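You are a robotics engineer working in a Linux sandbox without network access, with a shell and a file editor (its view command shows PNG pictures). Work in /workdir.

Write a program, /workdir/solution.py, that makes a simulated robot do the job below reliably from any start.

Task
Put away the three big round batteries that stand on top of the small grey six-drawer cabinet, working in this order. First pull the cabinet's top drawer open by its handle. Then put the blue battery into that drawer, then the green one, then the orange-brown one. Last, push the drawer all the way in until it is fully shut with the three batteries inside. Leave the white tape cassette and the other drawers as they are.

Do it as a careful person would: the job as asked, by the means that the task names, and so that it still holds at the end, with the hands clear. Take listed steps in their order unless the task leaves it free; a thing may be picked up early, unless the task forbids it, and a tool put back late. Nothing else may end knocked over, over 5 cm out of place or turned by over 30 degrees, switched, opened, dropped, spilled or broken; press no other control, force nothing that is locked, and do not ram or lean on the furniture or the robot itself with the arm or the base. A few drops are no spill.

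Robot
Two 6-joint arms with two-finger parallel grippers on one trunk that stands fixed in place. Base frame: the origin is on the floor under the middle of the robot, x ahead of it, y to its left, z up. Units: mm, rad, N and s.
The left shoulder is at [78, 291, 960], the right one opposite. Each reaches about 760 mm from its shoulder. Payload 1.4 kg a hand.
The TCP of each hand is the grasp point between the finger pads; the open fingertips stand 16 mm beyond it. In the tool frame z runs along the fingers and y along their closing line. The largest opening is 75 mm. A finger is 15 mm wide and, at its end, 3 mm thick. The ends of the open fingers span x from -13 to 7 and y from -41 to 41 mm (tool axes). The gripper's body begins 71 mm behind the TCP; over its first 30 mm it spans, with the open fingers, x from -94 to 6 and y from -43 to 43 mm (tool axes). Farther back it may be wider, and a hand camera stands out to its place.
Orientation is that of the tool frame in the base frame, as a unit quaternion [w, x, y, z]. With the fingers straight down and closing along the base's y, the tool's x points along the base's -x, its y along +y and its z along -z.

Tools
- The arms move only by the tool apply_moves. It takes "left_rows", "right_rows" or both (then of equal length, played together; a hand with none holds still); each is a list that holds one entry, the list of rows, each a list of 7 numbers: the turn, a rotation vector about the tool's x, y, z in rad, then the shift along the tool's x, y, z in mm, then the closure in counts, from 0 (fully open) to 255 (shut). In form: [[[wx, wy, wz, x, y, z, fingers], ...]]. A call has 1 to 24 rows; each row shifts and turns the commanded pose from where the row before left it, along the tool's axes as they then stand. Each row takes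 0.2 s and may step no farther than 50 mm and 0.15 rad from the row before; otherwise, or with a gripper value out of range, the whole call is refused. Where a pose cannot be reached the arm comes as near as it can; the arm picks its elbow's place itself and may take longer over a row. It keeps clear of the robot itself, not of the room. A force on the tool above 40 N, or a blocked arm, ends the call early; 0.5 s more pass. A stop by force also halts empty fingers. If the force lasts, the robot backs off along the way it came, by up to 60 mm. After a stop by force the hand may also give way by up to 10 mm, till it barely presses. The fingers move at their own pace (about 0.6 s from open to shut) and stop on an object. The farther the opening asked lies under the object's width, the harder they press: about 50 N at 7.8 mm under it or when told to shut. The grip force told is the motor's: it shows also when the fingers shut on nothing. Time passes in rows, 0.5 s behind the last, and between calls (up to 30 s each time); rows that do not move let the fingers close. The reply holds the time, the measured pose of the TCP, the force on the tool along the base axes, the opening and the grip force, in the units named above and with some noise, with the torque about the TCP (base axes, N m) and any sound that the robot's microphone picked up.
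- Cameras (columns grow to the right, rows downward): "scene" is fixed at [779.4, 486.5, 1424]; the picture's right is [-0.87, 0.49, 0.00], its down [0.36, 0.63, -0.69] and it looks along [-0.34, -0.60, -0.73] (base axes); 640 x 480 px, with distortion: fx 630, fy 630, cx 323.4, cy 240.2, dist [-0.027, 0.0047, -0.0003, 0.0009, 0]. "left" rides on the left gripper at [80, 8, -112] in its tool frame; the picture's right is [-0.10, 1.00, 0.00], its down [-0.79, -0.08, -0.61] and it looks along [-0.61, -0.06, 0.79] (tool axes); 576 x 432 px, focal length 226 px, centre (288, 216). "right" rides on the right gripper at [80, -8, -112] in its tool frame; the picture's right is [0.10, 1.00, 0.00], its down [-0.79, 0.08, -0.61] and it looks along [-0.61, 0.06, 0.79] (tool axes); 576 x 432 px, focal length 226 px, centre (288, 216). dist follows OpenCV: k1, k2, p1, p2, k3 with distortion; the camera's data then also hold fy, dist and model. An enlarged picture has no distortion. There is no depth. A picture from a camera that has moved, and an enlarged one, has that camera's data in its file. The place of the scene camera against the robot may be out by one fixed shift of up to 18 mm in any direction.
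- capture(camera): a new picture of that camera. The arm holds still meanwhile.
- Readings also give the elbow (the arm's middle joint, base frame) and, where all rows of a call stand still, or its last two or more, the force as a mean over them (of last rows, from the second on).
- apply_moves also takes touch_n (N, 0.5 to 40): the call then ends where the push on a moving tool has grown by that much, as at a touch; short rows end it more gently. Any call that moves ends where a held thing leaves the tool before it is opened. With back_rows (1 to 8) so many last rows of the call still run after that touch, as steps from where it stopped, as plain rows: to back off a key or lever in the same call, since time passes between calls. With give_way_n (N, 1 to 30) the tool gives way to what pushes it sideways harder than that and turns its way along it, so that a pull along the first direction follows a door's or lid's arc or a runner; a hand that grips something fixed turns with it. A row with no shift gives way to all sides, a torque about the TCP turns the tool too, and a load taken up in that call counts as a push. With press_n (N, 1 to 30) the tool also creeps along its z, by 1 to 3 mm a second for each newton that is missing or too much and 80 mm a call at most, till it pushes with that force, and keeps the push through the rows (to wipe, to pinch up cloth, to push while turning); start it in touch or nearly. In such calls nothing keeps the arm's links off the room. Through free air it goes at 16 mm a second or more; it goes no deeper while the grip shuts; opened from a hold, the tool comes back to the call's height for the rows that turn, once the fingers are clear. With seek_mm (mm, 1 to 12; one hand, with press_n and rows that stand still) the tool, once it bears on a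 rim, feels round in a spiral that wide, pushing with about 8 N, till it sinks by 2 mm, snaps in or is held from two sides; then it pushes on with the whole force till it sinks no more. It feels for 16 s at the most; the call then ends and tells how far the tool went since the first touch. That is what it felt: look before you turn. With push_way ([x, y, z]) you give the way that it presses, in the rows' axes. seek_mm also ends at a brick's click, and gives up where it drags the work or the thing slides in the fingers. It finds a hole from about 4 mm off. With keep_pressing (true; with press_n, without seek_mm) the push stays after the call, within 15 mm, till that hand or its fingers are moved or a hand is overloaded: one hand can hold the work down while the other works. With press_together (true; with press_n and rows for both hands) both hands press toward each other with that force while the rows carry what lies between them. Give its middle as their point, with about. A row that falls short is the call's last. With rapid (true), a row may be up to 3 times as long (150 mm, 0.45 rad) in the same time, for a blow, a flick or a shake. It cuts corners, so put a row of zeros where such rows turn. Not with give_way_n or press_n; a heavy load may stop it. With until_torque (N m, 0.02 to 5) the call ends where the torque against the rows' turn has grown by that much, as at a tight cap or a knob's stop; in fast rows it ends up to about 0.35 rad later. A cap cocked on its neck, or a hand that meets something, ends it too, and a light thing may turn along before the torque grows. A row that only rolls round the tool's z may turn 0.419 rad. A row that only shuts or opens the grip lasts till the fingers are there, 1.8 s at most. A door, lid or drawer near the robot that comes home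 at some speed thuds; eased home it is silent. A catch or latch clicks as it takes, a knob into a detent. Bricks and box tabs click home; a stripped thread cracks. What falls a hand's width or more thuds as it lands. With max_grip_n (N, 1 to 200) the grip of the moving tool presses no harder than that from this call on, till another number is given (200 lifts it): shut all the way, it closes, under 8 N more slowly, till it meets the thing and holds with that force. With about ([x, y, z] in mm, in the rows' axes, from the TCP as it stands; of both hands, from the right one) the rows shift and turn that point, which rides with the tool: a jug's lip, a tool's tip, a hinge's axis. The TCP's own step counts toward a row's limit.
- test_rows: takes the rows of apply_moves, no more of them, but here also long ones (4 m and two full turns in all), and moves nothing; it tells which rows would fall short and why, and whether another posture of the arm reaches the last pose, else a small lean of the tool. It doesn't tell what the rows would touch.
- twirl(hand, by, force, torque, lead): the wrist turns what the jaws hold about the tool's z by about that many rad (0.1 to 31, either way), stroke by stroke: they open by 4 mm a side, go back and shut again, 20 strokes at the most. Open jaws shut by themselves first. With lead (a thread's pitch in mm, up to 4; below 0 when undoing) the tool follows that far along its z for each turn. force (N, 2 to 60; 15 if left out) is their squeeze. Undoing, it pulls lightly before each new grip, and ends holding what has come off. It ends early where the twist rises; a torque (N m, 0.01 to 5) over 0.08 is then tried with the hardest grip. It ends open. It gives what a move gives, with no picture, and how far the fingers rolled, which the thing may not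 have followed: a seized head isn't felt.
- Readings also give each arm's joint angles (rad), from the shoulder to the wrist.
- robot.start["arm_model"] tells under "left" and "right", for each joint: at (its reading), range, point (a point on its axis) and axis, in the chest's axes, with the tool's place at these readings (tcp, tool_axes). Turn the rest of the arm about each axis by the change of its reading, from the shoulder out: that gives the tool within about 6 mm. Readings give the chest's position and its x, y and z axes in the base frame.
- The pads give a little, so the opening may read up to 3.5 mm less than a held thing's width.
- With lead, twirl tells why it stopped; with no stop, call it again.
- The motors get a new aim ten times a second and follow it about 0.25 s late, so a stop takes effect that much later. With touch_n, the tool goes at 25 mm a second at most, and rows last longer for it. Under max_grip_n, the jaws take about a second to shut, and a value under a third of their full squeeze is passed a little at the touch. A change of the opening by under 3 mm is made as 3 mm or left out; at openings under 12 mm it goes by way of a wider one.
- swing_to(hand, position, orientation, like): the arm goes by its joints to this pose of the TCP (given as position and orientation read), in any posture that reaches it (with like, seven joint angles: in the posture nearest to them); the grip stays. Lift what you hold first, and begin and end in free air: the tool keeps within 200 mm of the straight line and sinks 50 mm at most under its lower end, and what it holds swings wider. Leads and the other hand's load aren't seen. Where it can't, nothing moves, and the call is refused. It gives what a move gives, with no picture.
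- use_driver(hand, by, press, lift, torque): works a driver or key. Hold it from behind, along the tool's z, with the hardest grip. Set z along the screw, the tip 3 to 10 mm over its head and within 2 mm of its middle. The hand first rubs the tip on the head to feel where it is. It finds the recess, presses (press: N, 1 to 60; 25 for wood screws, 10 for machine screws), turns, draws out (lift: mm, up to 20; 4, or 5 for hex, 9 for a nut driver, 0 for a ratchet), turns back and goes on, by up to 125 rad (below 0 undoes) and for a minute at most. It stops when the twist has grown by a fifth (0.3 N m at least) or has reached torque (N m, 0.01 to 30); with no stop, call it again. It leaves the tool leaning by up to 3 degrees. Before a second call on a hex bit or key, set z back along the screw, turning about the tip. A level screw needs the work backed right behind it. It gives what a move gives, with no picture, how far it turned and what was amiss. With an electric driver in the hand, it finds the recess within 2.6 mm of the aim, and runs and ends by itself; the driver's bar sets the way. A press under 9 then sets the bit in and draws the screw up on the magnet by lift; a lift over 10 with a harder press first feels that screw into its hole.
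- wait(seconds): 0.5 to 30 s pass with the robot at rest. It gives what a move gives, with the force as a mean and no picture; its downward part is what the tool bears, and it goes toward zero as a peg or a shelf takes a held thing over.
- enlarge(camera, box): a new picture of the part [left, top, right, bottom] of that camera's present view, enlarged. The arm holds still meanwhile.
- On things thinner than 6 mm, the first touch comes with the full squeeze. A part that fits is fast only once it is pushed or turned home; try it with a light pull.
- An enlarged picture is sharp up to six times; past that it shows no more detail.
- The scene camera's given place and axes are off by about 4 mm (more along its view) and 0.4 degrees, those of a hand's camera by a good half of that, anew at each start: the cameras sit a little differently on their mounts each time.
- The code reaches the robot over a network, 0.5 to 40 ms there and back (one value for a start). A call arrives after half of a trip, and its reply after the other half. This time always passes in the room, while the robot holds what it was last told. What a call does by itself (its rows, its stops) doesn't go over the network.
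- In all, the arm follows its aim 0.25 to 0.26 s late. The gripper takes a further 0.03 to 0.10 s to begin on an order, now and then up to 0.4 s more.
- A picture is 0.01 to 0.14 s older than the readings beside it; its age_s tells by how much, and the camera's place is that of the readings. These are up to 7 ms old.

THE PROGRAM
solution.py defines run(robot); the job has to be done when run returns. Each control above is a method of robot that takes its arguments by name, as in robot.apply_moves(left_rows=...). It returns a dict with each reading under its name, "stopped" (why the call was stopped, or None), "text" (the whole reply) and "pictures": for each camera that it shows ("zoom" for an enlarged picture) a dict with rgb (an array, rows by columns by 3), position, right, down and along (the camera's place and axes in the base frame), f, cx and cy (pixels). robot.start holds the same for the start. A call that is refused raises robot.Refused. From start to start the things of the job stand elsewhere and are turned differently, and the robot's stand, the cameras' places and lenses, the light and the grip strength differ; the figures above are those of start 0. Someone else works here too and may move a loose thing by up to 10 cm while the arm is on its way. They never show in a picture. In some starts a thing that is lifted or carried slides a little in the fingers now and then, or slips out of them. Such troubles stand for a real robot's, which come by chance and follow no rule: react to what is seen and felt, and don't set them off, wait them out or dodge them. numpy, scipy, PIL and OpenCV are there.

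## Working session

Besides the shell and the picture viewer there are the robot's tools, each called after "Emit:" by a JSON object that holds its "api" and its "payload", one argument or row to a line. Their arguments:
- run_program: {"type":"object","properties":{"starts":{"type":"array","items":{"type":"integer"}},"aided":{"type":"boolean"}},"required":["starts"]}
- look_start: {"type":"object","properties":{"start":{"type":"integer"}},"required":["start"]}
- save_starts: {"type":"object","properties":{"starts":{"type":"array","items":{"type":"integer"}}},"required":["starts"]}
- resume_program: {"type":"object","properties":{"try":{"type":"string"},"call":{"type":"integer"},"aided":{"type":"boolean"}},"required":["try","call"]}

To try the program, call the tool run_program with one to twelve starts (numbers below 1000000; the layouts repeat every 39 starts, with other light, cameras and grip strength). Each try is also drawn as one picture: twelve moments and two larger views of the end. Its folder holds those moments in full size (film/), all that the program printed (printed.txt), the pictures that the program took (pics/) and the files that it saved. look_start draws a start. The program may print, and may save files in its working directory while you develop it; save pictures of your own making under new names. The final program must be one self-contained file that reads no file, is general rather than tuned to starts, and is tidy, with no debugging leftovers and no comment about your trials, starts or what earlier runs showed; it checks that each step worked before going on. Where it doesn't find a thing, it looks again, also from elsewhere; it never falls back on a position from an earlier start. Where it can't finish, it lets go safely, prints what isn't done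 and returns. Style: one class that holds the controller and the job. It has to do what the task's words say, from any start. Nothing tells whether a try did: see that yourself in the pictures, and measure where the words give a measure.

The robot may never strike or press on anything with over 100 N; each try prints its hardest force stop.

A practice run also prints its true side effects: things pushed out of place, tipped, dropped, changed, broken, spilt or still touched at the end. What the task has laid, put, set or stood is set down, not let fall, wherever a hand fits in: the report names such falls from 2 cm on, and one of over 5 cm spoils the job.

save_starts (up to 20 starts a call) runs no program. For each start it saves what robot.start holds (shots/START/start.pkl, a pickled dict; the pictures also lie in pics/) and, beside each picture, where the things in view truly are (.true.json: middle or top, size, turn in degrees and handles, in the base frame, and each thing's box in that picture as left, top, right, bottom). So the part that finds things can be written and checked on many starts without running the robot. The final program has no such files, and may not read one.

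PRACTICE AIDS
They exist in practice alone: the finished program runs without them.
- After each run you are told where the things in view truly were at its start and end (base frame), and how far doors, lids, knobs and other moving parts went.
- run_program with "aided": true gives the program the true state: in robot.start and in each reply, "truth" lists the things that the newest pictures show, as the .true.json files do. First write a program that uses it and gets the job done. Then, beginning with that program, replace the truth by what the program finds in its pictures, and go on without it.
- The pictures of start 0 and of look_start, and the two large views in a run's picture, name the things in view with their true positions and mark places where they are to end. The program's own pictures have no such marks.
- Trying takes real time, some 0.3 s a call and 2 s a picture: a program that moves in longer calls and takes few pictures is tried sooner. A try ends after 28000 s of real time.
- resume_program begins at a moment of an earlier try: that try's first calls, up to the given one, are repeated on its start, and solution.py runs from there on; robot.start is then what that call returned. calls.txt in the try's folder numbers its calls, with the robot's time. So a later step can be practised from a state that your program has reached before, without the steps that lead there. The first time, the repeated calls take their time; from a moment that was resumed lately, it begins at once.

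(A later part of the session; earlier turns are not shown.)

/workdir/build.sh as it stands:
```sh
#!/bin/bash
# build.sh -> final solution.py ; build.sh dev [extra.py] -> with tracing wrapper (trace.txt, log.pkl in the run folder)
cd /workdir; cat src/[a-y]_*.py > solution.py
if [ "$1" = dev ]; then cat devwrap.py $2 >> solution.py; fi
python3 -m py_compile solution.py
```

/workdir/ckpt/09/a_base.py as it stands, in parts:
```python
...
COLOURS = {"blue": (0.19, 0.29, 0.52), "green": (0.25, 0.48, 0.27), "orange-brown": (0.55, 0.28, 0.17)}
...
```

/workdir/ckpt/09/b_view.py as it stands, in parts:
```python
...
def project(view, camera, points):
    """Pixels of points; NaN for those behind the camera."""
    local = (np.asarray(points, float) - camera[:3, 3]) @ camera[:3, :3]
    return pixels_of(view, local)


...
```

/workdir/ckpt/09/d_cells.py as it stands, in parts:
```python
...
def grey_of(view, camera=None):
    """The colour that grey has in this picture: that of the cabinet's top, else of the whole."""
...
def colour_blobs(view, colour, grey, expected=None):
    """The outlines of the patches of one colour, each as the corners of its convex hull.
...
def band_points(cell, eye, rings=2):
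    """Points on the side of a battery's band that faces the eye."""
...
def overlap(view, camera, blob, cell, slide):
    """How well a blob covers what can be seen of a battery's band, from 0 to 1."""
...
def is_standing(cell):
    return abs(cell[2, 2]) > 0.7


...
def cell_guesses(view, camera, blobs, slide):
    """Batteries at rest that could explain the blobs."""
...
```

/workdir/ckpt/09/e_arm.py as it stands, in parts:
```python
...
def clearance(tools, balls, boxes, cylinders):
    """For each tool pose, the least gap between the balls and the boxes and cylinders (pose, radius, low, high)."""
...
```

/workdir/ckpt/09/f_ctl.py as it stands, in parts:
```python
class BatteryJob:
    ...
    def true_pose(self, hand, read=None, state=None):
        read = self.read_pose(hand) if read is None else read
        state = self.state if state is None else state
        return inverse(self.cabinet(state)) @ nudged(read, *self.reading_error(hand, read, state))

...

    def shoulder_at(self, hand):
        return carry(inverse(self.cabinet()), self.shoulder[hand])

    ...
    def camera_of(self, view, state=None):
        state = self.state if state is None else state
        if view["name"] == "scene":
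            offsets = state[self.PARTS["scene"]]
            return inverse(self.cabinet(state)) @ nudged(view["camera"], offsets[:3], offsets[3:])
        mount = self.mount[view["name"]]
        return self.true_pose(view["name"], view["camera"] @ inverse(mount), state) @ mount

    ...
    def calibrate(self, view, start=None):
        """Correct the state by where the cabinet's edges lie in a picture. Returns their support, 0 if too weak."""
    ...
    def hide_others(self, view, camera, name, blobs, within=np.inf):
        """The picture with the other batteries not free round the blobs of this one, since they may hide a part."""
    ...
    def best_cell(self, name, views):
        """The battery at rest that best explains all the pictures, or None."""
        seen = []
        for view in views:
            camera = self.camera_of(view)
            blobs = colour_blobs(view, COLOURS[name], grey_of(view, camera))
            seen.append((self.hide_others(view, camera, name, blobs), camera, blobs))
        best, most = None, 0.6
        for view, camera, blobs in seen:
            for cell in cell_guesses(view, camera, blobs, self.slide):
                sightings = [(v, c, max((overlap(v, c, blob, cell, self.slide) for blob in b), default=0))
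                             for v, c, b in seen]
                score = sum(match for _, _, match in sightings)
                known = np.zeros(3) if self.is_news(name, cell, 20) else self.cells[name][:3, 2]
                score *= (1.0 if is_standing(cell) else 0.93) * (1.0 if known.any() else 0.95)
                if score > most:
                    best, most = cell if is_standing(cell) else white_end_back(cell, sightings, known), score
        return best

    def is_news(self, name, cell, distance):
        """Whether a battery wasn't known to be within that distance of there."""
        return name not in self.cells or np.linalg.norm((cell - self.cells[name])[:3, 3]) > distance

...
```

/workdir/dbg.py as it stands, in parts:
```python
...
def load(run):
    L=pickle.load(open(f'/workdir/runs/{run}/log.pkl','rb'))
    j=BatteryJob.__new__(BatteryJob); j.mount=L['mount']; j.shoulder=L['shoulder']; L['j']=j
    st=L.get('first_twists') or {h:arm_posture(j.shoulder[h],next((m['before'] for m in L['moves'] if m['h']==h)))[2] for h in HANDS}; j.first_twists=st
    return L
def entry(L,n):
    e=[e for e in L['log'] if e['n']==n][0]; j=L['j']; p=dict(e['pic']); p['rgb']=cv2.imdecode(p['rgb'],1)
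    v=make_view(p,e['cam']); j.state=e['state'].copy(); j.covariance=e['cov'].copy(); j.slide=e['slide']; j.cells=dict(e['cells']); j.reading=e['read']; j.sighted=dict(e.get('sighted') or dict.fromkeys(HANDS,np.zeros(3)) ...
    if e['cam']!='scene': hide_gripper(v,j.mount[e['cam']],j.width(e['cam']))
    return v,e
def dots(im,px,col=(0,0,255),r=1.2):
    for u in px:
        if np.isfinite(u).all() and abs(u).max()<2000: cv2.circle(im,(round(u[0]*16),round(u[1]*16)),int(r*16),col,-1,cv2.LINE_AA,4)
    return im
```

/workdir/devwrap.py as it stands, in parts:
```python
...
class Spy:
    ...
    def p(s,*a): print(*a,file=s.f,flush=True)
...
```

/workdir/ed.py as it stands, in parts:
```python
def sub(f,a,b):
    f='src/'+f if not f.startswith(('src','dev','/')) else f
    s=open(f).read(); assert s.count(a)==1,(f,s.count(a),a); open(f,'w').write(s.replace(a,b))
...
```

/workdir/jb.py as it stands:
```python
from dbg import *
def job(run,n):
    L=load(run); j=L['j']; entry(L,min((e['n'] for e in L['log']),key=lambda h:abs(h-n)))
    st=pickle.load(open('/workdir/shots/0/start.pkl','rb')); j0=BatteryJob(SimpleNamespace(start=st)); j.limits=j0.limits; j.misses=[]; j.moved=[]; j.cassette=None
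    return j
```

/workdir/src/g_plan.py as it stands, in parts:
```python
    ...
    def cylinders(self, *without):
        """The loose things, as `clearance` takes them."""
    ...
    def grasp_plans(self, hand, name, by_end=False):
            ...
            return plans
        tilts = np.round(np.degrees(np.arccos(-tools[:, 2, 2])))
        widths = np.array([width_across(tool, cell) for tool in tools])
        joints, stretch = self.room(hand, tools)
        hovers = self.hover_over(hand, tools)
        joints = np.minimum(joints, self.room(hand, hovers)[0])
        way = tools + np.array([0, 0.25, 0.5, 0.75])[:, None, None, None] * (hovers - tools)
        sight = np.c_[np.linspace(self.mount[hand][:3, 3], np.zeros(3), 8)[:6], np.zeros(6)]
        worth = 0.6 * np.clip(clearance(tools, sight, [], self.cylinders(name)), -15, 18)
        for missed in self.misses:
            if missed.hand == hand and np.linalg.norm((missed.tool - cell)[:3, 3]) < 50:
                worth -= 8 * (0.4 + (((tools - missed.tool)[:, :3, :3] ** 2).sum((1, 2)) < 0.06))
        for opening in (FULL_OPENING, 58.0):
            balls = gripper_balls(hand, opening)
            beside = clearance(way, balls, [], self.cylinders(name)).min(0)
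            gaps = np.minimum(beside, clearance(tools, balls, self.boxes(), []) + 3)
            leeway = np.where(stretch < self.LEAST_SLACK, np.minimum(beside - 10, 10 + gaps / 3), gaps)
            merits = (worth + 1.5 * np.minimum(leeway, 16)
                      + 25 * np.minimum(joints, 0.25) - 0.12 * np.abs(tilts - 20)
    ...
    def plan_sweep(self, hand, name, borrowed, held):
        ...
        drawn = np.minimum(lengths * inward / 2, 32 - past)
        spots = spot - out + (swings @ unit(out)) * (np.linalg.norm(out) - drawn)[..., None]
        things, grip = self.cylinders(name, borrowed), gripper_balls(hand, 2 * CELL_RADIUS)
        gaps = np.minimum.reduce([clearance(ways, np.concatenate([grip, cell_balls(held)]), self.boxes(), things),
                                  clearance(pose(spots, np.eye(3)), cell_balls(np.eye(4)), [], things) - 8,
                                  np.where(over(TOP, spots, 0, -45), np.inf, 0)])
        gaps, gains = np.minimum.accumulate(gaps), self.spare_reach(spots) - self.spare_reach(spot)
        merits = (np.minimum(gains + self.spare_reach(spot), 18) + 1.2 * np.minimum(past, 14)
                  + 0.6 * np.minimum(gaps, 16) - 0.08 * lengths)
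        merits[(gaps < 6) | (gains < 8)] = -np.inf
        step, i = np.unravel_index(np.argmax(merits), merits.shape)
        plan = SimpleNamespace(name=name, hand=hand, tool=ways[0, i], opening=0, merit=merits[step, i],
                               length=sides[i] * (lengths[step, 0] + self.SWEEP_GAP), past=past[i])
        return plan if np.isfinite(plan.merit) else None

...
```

```bash
cd /workdir; f=runs/060_start214/trace.txt; a=$(grep -n "^135 " $f | cut -d: -f1);  sed -n "${a},$((a+48))p" $f | grep -v "TRUTH" | cut -c1-150
```

```text
135 170.2 r 4 grip<shut_on<pick<stow [  29.4 -101.5  679.7] F [5 1 1] w 32.2
136 174.3 r 18 shift<lift<bring_nearer<stow [  27.6 -102.8  766.3] F [ 1  0 -4] w 32.2
  > still_held True [ 4.1 -0.9 23.4] tilt -33.0 0.1s
139 179.0 r 20 move<travel<hover<bring_nearer<stow [ 121.4 -108.7  747.2] F [-5 -2  2] w 31.7
140 180.3 r 4 move<hover<bring_nearer<stow [ 119.8 -109.6  722.1] F [-7 -2  2] w 31.7
  > calibrate 141 right 35 [1.1 5.1 2.3] [-0.5  0.3 -0.  -3.9 -0.9  3.7] 0.1s
  > calibrate 142 scene 119  0.1s
  > note_things b[178.5 -55.  649.1] g?[ 39.5 -98.6 649. ] o?[ 35.4 100.4 649.6] cass [251.2   0.9 640. ] 0.3s
  > close_look True [ 122.  -108.4  721.9] az -8 tilt 62 s [ 1.4 -0.3 -2.2] 0.1s
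  > still_held True [ 4.  -0.8 23.2] tilt -32.3 0.1s
146 183.0 r 6 move<travel<hover<bring_nearer<stow [ 122.2 -106.1  728.8] F [ 4  2 -6] w 31.7
147 184.3 r 4 move<hover<bring_nearer<stow [ 123.9 -108.3  731.4] F [ 0  0 -4] w 31.7
  > calibrate 148 right 40 [1.  6.5 2.4] [-0.5  0.3 -0.  -3.9 -0.9  3.7] 0.1s
  > calibrate 149 scene 118  0.2s
  > note_things b[178.  -54.8 648.9] g?[ 39.5 -98.6 649. ] o[ 150.8 -141.7  650. ] cass [252.   2. 640.] 0.6s
  > close_look True [ 122.2 -106.4  732.1] az -5 tilt 62 s [-0.2 -0.  -1.5] 0.1s
  > still_held True [ 4.2 -0.8 22.7] tilt -32.3 0.1s
153 190.3 r 21 move<travel<hover<bring_nearer<stow [ 120.3 -115.2  731.8] F [-3  0 -3] w 31.7
154 191.6 r 4 move<hover<bring_nearer<stow [ 121.3 -116.   734.2] F [ 1  2 -5] w 31.7
  > calibrate 155 right 45 [-0.1  6.6  0.5] [-0.5  0.3  0.  -3.9 -0.9  3.8] 0.1s
  > calibrate 156 scene 123  0.2s
  > note_things b[178.5 -54.2 651.1] g?[ 39.5 -98.6 649. ] o?[ 150.8 -141.7  650. ] cass [252.   2. 640.] 0.2s
  > close_look True [ 124.1 -113.3  731.9] az 17 tilt 67 s [ 3.7  2.5 -1.7] 0.1s
  > still_held True [ 4.1 -0.9 22.9] tilt -31.8 0.1s
159 194.8 r 9 shift<lift<put<stow [ 131.3 -111.9  776.2] F [ 6  2 -4] w 31.7
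161 197.5 r 11 move<travel<put<stow [  21.3 -104.9  760.9] F [-7 -2  0] w 31.2
  > still_held True [ 4.3 -0.9 22.3] tilt -32.2 0.1s
  > plan_carry [  23.7 -100.2  677.9] az 8 tilt 32 via [  22.5 -102.6  701.5] cell [  32. -100.  650.] 0.0s
164 199.7 r 8 move<put<stow [  12.7 -103.2  686.1] F [ 5  2 -4] w 31.2
  > calibrate 165 right 51 [1.5 2.9 1.8] [-0.4  0.3  0.  -3.8 -0.9  3.8] 0.2s
  > still_held True [ 4.4 -0.9 22. ] tilt -31.8 0.1s
167 201.3 r 4 move<set_down<put<stow [  18.4 -100.8  685.7] F [-6 -3  2] w 31.2
168 202.6 r 4 settle<set_down<put<stow [  19.5 -100.6  683.2] F [-4 -1  1] w 31.2
169 203.9 r 4 settle<set_down<put<stow [ 24.6 -99.5 686.5] F [-2 -1 -2] w 31.2
```

```bash
cd /workdir; cat > /tmp/r4.py <<'E'
import sys; sys.path.insert(0,'/workdir')
from jb import *
L=load('060_start214'); j=L['j']
v1,e1=entry(L,148); v2,e2=entry(L,149); j.calibrate(v2)
ims=[]
for v in (v1,v2):
    cam=j.camera_of(v); blobs=colour_blobs(v,COLOURS['orange-brown'],grey_of(v,cam)); im=v['rgb'][...,::-1].copy()
    for b in blobs: cv2.polylines(im,[b.astype(np.int32)],True,(0,255,255),1)
    w=j.hide_others(v,cam,'orange-brown',blobs)
    for c in cell_guesses(w,cam,blobs,j.slide):
        print(v['name'],c[:3,3],is_standing(c),[round(overlap(w,cam,b,c,j.slide),2) for b in blobs]); dots(im,project(v,cam,band_points(c,cam[:3,3])))
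    ims.append(cv2.resize(im,(576,432)))
cv2.imwrite('v/a.png',np.hstack(ims))
E
python3 /tmp/r4.py
```

```text
(no output)
```

View /workdir/v/a.png

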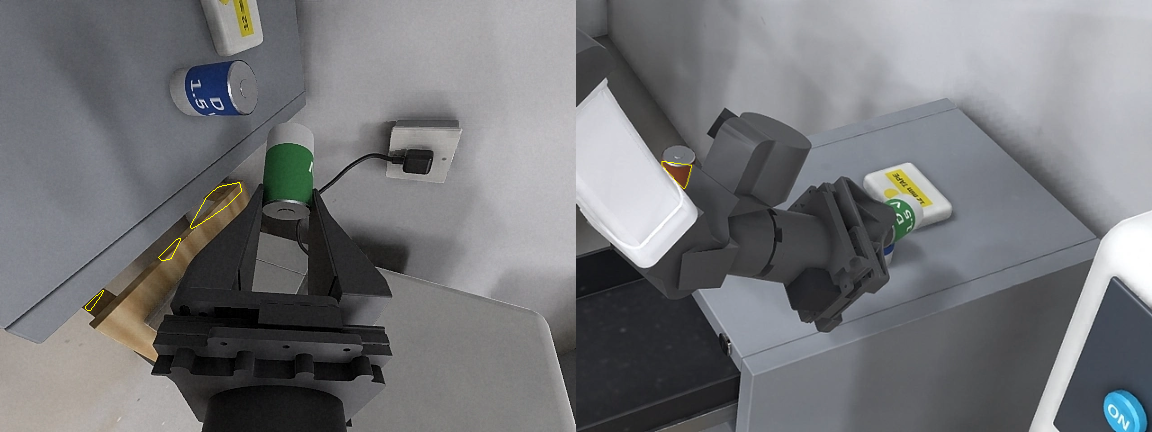

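```bash
cd /workdir; cat > /tmp/r5.py <<'E'
import sys; sys.path.insert(0,'/workdir')
from jb import *
from multiprocessing import Pool
def scores(self,name,views):
    seen = []
    for view in views:
        camera = self.camera_of(view)
        blobs = colour_blobs(view, COLOURS[name], grey_of(view, camera))
        seen.append((self.hide_others(view, camera, name, blobs), camera, blobs))
    out=[]
    for view, camera, blobs in seen:
        for cell in cell_guesses(view, camera, blobs, self.slide):
            s=sum(max((overlap(v, c, blob, cell, self.slide) for blob in b), default=0) for v, c, b in seen)
            out.append((s*(1 if is_standing(cell) else .93),cell))
    return out
def one(run):
    L=load(run); j=L['j']; log=L['log']; res=[]
    for i,e in enumerate(log):
        if 'look_round' in e['st'] and e['cam']=='scene': k=3
        elif e['st'].startswith('look<hover') and e['cam']!='scene': k=2
        else: continue
        T=log[i+k-1]['truth'].get('cells')
        if not T or len(T)<3: continue
        views=[entry(L,x['n'])[0] for x in log[i:i+k]]; j.calibrate(views[-1])
        for name,t in zip(COLOURS,T):
            if e['holding'] is not None and t[2]>655: continue
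            isnews=name in j.cells and np.linalg.norm(j.cells[name][:3,3]-t[:3])>25
            if not isnews and name!='orange-brown': continue
            S=scores(j,name,views)
            good=[s for s,c in S if np.linalg.norm(c[:3,3]-t[:3])<22]; bad=[(s,c[:3,3]) for s,c in S if np.linalg.norm(c[:3,3]-t[:3])>=22]
            if isnews: res.append(f'NEWS {run} {e["n"]} k{k} {name[0]} {t} {max(good,default=0):.2f}')
            if bad and max(b[0] for b in bad)>max(good,default=0)-.2: b=max(bad,key=lambda b:b[0]); res.append(f'FALSE {run} {e["n"]} k{k} {name[0]} {t} good {max(good,default=0):.2f} bad {b[0]:.2f} {b[1]}')
    return res
runs=[p[5:] for p in sorted(glob.glob('runs/0[56][0389]_*')) if p[5:8] in('053','058','059','060')]
with Pool(4) as p:
    for r in p.imap(one,runs):
        for l in r: print(l,flush=True)
E
nproc; OMP_NUM_THREADS=1 timeout 560 python3 /tmp/r5.py 2>&1 | sort | cut -c1-140
```

```text
2
FALSE 053_start65 191 k3 o (102, -60, 545, 0) good 0.00 bad 0.65 [ 235.7 -129.3  656.7]
FALSE 053_start65 63 k2 o (132, 40, 650, 0) good 0.77 bad 0.75 [ 200.7 -128.9  656.5]
FALSE 053_start66 91 k2 o (28, 71, 650, 0) good 0.89 bad 0.74 [ 39.3 101.4 636.4]
FALSE 053_start71 50 k2 o (25, 29, 650, 0) good 0.90 bad 0.71 [ 43.4  54.7 637. ]
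FALSE 058_start172 197 k2 o (240, 73, 650, 0) good 0.75 bad 0.74 [254.3  92.6 636.5]
FALSE 059_start202 100 k2 o (25, 27, 650, 0) good 0.90 bad 0.74 [ 24.8  74.3 637. ]
FALSE 059_start202 129 k2 o (25, 27, 650, 0) good 0.90 bad 0.73 [ 43.5  37.3 637. ]
FALSE 059_start204 47 k2 o (124, 82, 650, 0) good 0.91 bad 0.75 [136.8 106.5 636.4]
FALSE 059_start207 224 k3 o (105, -62, 545, 0) good 0.00 bad 0.61 [ 222.3 -125.8  656.8]
FALSE 059_start210 170 k3 o (102, -63, 545, 0) good 0.00 bad 0.52 [ 200.7 -137.3  636.3]
FALSE 060_start211 277 k2 o (234, 14, 650, 0) good 0.82 bad 0.74 [244.9  28.4 636.3]
FALSE 060_start214 415 k2 o (35, 99, 650, 0) good 0.86 bad 0.73 [ 53.1  91.3 636.7]
FALSE 060_start219 56 k2 o (24, -12, 650, 0) good 0.89 bad 0.73 [ 37.9   5.2 636.4]
FALSE 060_start220 180 k3 o (108, -35, 545, 0) good 0.00 bad 0.67 [  85.3 -136.5  656.8]
FALSE 060_start221 182 k3 o (98, -59, 545, 0) good 0.00 bad 0.63 [ 239.1 -134.5  656.7]
FALSE 060_start221 61 k2 o (132, 40, 650, 0) good 0.74 bad 0.76 [ 200.4 -130.2  656.5]
FALSE 060_start222 101 k2 o (28, 71, 650, 0) good 0.85 bad 0.72 [ 39.2  91.9 636.4]
NEWS 053_start62 232 k3 b (133, -22, 545, 0) 0.00
NEWS 053_start62 232 k3 g (128, 58, 545, 0) 0.00
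NEWS 053_start62 232 k3 o (77, 31, 545, 0) 0.00
NEWS 053_start63 170 k3 b (147, -53, 545, 0) 0.00
NEWS 053_start63 170 k3 g (148, 20, 545, 0) 0.00
NEWS 053_start63 170 k3 o (91, -40, 545, 0) 0.00
NEWS 053_start64 169 k3 b (176, 48, 545, 0) 0.00
NEWS 053_start64 169 k3 g (103, 23, 545, 0) 0.00
NEWS 053_start64 169 k3 o (160, -48, 545, 0) 0.00
NEWS 053_start65 191 k3 b (161, 48, 545, 0) 0.00
NEWS 053_start65 191 k3 g (191, -50, 545, 0) 0.00
NEWS 053_start65 191 k3 o (102, -60, 545, 0) 0.00
NEWS 053_start65 69 k2 o (132, 40, 650, 0) 0.77
NEWS 053_start66 199 k3 b (131, 58, 545, 0) 0.00
NEWS 053_start66 199 k3 g (138, -21, 545, 0) 0.00
NEWS 053_start66 199 k3 o (82, -27, 545, 0) 0.00
NEWS 053_start67 174 k3 b (121, -53, 545, 0) 0.00
NEWS 053_start67 174 k3 g (140, 20, 545, 0) 0.00
NEWS 053_start67 174 k3 o (107, 21, 545, 0) 0.00
NEWS 053_start68 210 k3 b (114, 32, 545, 0) 0.00
NEWS 053_start68 210 k3 g (110, -27, 545, 0) 0.00
NEWS 053_start68 210 k3 o (67, 43, 545, 0) 0.00
NEWS 053_start68 92 k2 g (191, 3, 650, 0) 1.45
NEWS 053_start69 195 k3 b (176, -8, 545, 0) 0.00
NEWS 053_start69 195 k3 g (106, 20, 545, 0) 0.00
NEWS 053_start69 195 k3 o (176, 38, 545, 0) 0.00
NEWS 053_start70 169 k3 b (154, -26, 545, 0) 0.00
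NEWS 053_start70 169 k3 g (166, 59, 545, 0) 0.00
NEWS 053_start70 169 k3 o (110, 25, 545, 0) 0.00
NEWS 053_start71 115 k2 o (87, 55, 650, 0) 1.52
NEWS 053_start71 173 k3 b (162, 44, 545, 0) 0.00
NEWS 053_start71 173 k3 g (178, -29, 545, 0) 0.00
NEWS 053_start71 173 k3 o (110, -13, 545, 0) 0.00
NEWS 053_start73 180 k3 b (168, 26, 545, 0) 0.00
NEWS 053_start73 180 k3 g (110, -21, 545, 0) 0.00
NEWS 053_start73 180 k3 o (101, 46, 545, 0) 0.00
NEWS 053_start73 48 k2 b (71, -2, 650, 0) 1.51
NEWS 053_start74 241 k3 b (191, 44, 545, 0) 0.00
NEWS 053_start74 241 k3 g (123, 35, 545, 0) 0.00
NEWS 053_start74 241 k3 o (165, -37, 545, 0) 0.00
NEWS 058_start157 280 k3 b (196, 44, 545, 0) 0.00
NEWS 058_start157 280 k3 g (169, -36, 545, 0) 0.00
NEWS 058_start157 280 k3 o (124, 49, 545, 0) 0.00
NEWS 058_start162 224 k3 b (159, -9, 545, 0) 0.00
NEWS 058_start162 224 k3 g (101, -24, 545, 0) 0.00
NEWS 058_start162 224 k3 o (108, 20, 545, 0) 0.00
NEWS 058_start166 230 k3 b (178, -46, 545, 0) 0.00
NEWS 058_start166 230 k3 g (112, -23, 545, 0) 0.00
NEWS 058_start166 230 k3 o (169, 37, 545, 0) 0.00
NEWS 058_start172 374 k3 b (152, -8, 545, 0) 0.00
NEWS 058_start172 374 k3 g (93, -40, 545, 0) 0.00
NEWS 058_start172 374 k3 o (61, 26, 545, 0) 0.00
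NEWS 058_start192 242 k3 b (162, -23, 545, 0) 0.00
NEWS 058_start192 242 k3 g (161, 23, 545, 0) 0.00
NEWS 058_start192 242 k3 o (97, -50, 545, 0) 0.00
NEWS 058_start194 200 k3 b (155, -38, 545, 0) 0.00
NEWS 058_start194 200 k3 g (185, 46, 545, 0) 0.00
NEWS 058_start194 200 k3 o (117, 35, 545, 0) 0.00
NEWS 058_start46 218 k3 b (167, -10, 545, 0) 0.00
NEWS 058_start46 218 k3 g (108, -38, 545, 0) 0.00
NEWS 058_start46 218 k3 o (149, 59, 545, 0) 0.00
NEWS 058_start46 92 k2 g (205, -105, 650, 0) 1.59
NEWS 058_start55 297 k3 b (165, -30, 531, 90) 0.00
NEWS 058_start55 297 k3 g (179, 48, 545, 0) 0.00
NEWS 058_start55 297 k3 o (119, 7, 545, 0) 0.00
NEWS 058_start55 77 k3 b (123, 10, 635, 90) 2.04
NEWS 058_start58 191 k3 b (136, 12, 650, 0) 1.79
NEWS 058_start58 382 k3 b (188, -50, 545, 0) 0.00
NEWS 058_start58 382 k3 g (157, 32, 545, 0) 0.00
NEWS 058_start58 382 k3 o (115, -38, 545, 0) 0.00
NEWS 059_start162 147 k3 g (-11, -60, 531, 90) 2.16
NEWS 059_start162 206 k3 b (146, -23, 545, 0) 0.00
NEWS 059_start162 206 k3 g (229, -60, 531, 90) 0.00
NEWS 059_start162 206 k3 o (153, 35, 545, 0) 0.00
NEWS 059_start200 174 k3 b (140, -53, 545, 0) 0.00
NEWS 059_start200 174 k3 g (144, 25, 545, 0) 0.00
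NEWS 059_start200 174 k3 o (89, 39, 545, 0) 0.00
NEWS 059_start201 219 k3 b (174, -25, 545, 0) 0.00
NEWS 059_start201 219 k3 g (119, 6, 545, 0) 0.00
NEWS 059_start201 219 k3 o (105, -64, 545, 0) 0.00
NEWS 059_start202 120 k3 g (-29, -26, 531, 90) 1.51
NEWS 059_start202 180 k3 b (139, -4, 545, 0) 0.00
NEWS 059_start202 180 k3 g (194, -26, 531, 90) 0.00
NEWS 059_start202 180 k3 o (114, 61, 545, 0) 0.00
NEWS 059_start202 89 k2 g (36, -29, 650, 0) 0.95
NEWS 059_start203 206 k3 b (156, -23, 545, 0) 0.00
NEWS 059_start203 206 k3 g (156, 41, 545, 0) 0.00
NEWS 059_start203 206 k3 o (101, 39, 545, 0) 0.00
NEWS 059_start204 187 k3 b (159, -59, 545, 0) 0.00
NEWS 059_start204 187 k3 g (159, 52, 545, 0) 0.00
NEWS 059_start204 187 k3 o (118, -31, 545, 0) 0.00
NEWS 059_start204 47 k2 b (121, -45, 650, 0) 1.73
NEWS 059_start205 217 k3 b (191, -47, 545, 0) 0.00
NEWS 059_start205 217 k3 g (123, -6, 545, 0) 0.00
NEWS 059_start205 217 k3 o (198, 22, 545, 0) 0.00
NEWS 059_start206 184 k3 o (182, 60, 650, 0) 2.03
NEWS 059_start206 334 k3 b (154, -8, 545, 0) 0.00
NEWS 059_start206 334 k3 g (133, 60, 545, 0) 0.00
NEWS 059_start206 334 k3 o (93, -3, 545, 0) 0.00
NEWS 059_start207 224 k3 b (151, 40, 545, 0) 0.00
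NEWS 059_start207 224 k3 g (182, -57, 545, 0) 0.00
NEWS 059_start207 224 k3 o (105, -62, 545, 0) 0.00
NEWS 059_start208 177 k3 b (155, 48, 545, 0) 0.00
NEWS 059_start208 177 k3 g (151, -9, 545, 0) 0.00
NEWS 059_start208 177 k3 o (99, -35, 545, 0) 0.00
NEWS 059_start209 182 k3 b (191, -47, 545, 0) 0.00
NEWS 059_start209 182 k3 g (121, -23, 545, 0) 0.00
NEWS 059_start209 182 k3 o (162, 44, 545, 0) 0.00
NEWS 059_start210 170 k3 b (194, -52, 545, 0) 0.00
NEWS 059_start210 170 k3 g (157, 53, 545, 0) 0.00
NEWS 059_start210 170 k3 o (102, -63, 545, 0) 0.00
NEWS 060_start211 271 k3 o (234, 14, 650, 0) 2.22
NEWS 060_start211 435 k3 b (160, -10, 545, 0) 0.00
NEWS 060_start211 435 k3 g (98, -41, 545, 0) 0.00
NEWS 060_start211 435 k3 o (100, 27, 545, 0) 0.00
NEWS 060_start212 180 k3 b (200, -35, 545, 0) 0.00
NEWS 060_start212 180 k3 g (126, -10, 545, 0) 0.00
NEWS 060_start212 180 k3 o (125, 39, 545, 0) 0.00
NEWS 060_start213 135 k3 g (196, 110, 650, 0) 2.08
NEWS 060_start213 225 k3 b (99, 58, 545, 0) 0.00
NEWS 060_start213 225 k3 g (118, -9, 545, 0) 0.00
NEWS 060_start213 225 k3 o (76, -10, 545, 0) 0.00
NEWS 060_start214 155 k2 o (35, 99, 650, 0) 0.00
NEWS 060_start214 179 k3 o (35, 99, 650, 0) 1.52
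NEWS 060_start214 257 k3 b (137, 34, 650, 0) 2.21
NEWS 060_start214 370 k2 g (99, -87, 650, 0) 1.49
NEWS 060_start214 467 k3 b (192, -31, 545, 0) 0.00
NEWS 060_start214 467 k3 g (122, -7, 545, 0) 0.00
NEWS 060_start214 467 k3 o (122, 38, 545, 0) 0.00
NEWS 060_start215 182 k3 b (184, -9, 531, 90) 0.00
NEWS 060_start215 182 k3 g (126, -37, 545, 0) 0.00
NEWS 060_start215 182 k3 o (123, 59, 545, 0) 0.00
NEWS 060_start215 76 k3 b (-34, -9, 531, 90) 2.35
NEWS 060_start216 129 k3 o (-54, 78, 531, 90) 2.08
NEWS 060_start216 152 k3 b (234, -43, 531, 90) 0.00
NEWS 060_start216 152 k3 g (205, 43, 545, 0) 0.00
NEWS 060_start216 152 k3 o (190, 78, 531, 90) 0.00
NEWS 060_start216 68 k3 b (-10, -43, 531, 90) 2.31
NEWS 060_start217 150 k3 o (-77, 1, 531, 90) 2.33
NEWS 060_start217 174 k3 b (128, -68, 545, 0) 0.00
NEWS 060_start217 174 k3 g (138, 34, 545, 0) 0.00
NEWS 060_start217 174 k3 o (141, 1, 531, 90) 0.00
NEWS 060_start218 101 k2 g (101, 13, 650, 0) 1.30
NEWS 060_start218 207 k3 b (145, -4, 545, 0) 0.00
NEWS 060_start218 207 k3 g (118, 38, 545, 0) 0.00
NEWS 060_start218 207 k3 o (186, -31, 545, 0) 0.00
NEWS 060_start219 177 k3 b (146, -53, 545, 0) 0.00
NEWS 060_start219 177 k3 g (147, 20, 545, 0) 0.00
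NEWS 060_start219 177 k3 o (92, -39, 545, 0) 0.00
NEWS 060_start220 180 k3 b (173, 48, 545, 0) 0.00
NEWS 060_start220 180 k3 g (188, -48, 545, 0) 0.00
NEWS 060_start220 180 k3 o (108, -35, 545, 0) 0.00
NEWS 060_start221 182 k3 b (169, 45, 545, 0) 0.00
NEWS 060_start221 182 k3 g (202, -51, 545, 0) 0.00
NEWS 060_start221 182 k3 o (98, -59, 545, 0) 0.00
NEWS 060_start222 207 k3 b (149, -51, 545, 0) 0.00
NEWS 060_start222 207 k3 g (161, 47, 545, 0) 0.00
NEWS 060_start222 207 k3 o (107, 33, 545, 0) 0.00
```

```bash
cd /workdir; cat > /tmp/e.py <<'E'
from ed import *
sub('f_ctl.py','''        """The battery at rest that best explains all the pictures, or None."""''','''        """The battery at rest that best explains all the pictures, or None. A new place takes more evidence."""''')
sub('f_ctl.py','''                score = sum(match for _, _, match in sightings)
                known = np.zeros(3) if self.is_news(name, cell, 20) else self.cells[name][:3, 2]
                score *= (1.0 if is_standing(cell) else 0.93) * (1.0 if known.any() else 0.95)
''','''                known = np.zeros(3) if self.is_news(name, cell, 20) else self.cells[name][:3, 2]
                score = sum(match for _, _, match in sightings) * (1.0 if is_standing(cell) else 0.93)
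                score -= 0.0 if known.any() else 0.22
''')
sub('f_ctl.py','''    def shoulder_at(self, hand):''','''    def turning(self, hand, tools):
        """About how far a hand has to turn to these poses (rad)."""
        return np.linalg.norm((tools - self.true_pose(hand))[..., :3, :3], axis=(-2, -1)) / np.sqrt(2)

    def shoulder_at(self, hand):''')
sub('g_plan.py','''        worth = 0.6 * np.clip(clearance(tools, sight, [], self.cylinders(name)), -15, 18)
''','''        worth = 0.6 * np.clip(clearance(tools, sight, [], self.cylinders(name)), -15, 18)
        worth -= np.interp(self.turning(hand, tools), [0.15, 0.3], [0, 3])
''')
sub('g_plan.py','''np.minimum(gaps, 16) - 0.08 * lengths)''','''np.minimum(gaps, 16) - 0.08 * lengths
                  - np.interp(self.turning(hand, tools), [0.15, 0.4], [0, 4]))''')
E
python3 /tmp/e.py; ./build.sh dev
```

```text
(no output)
```

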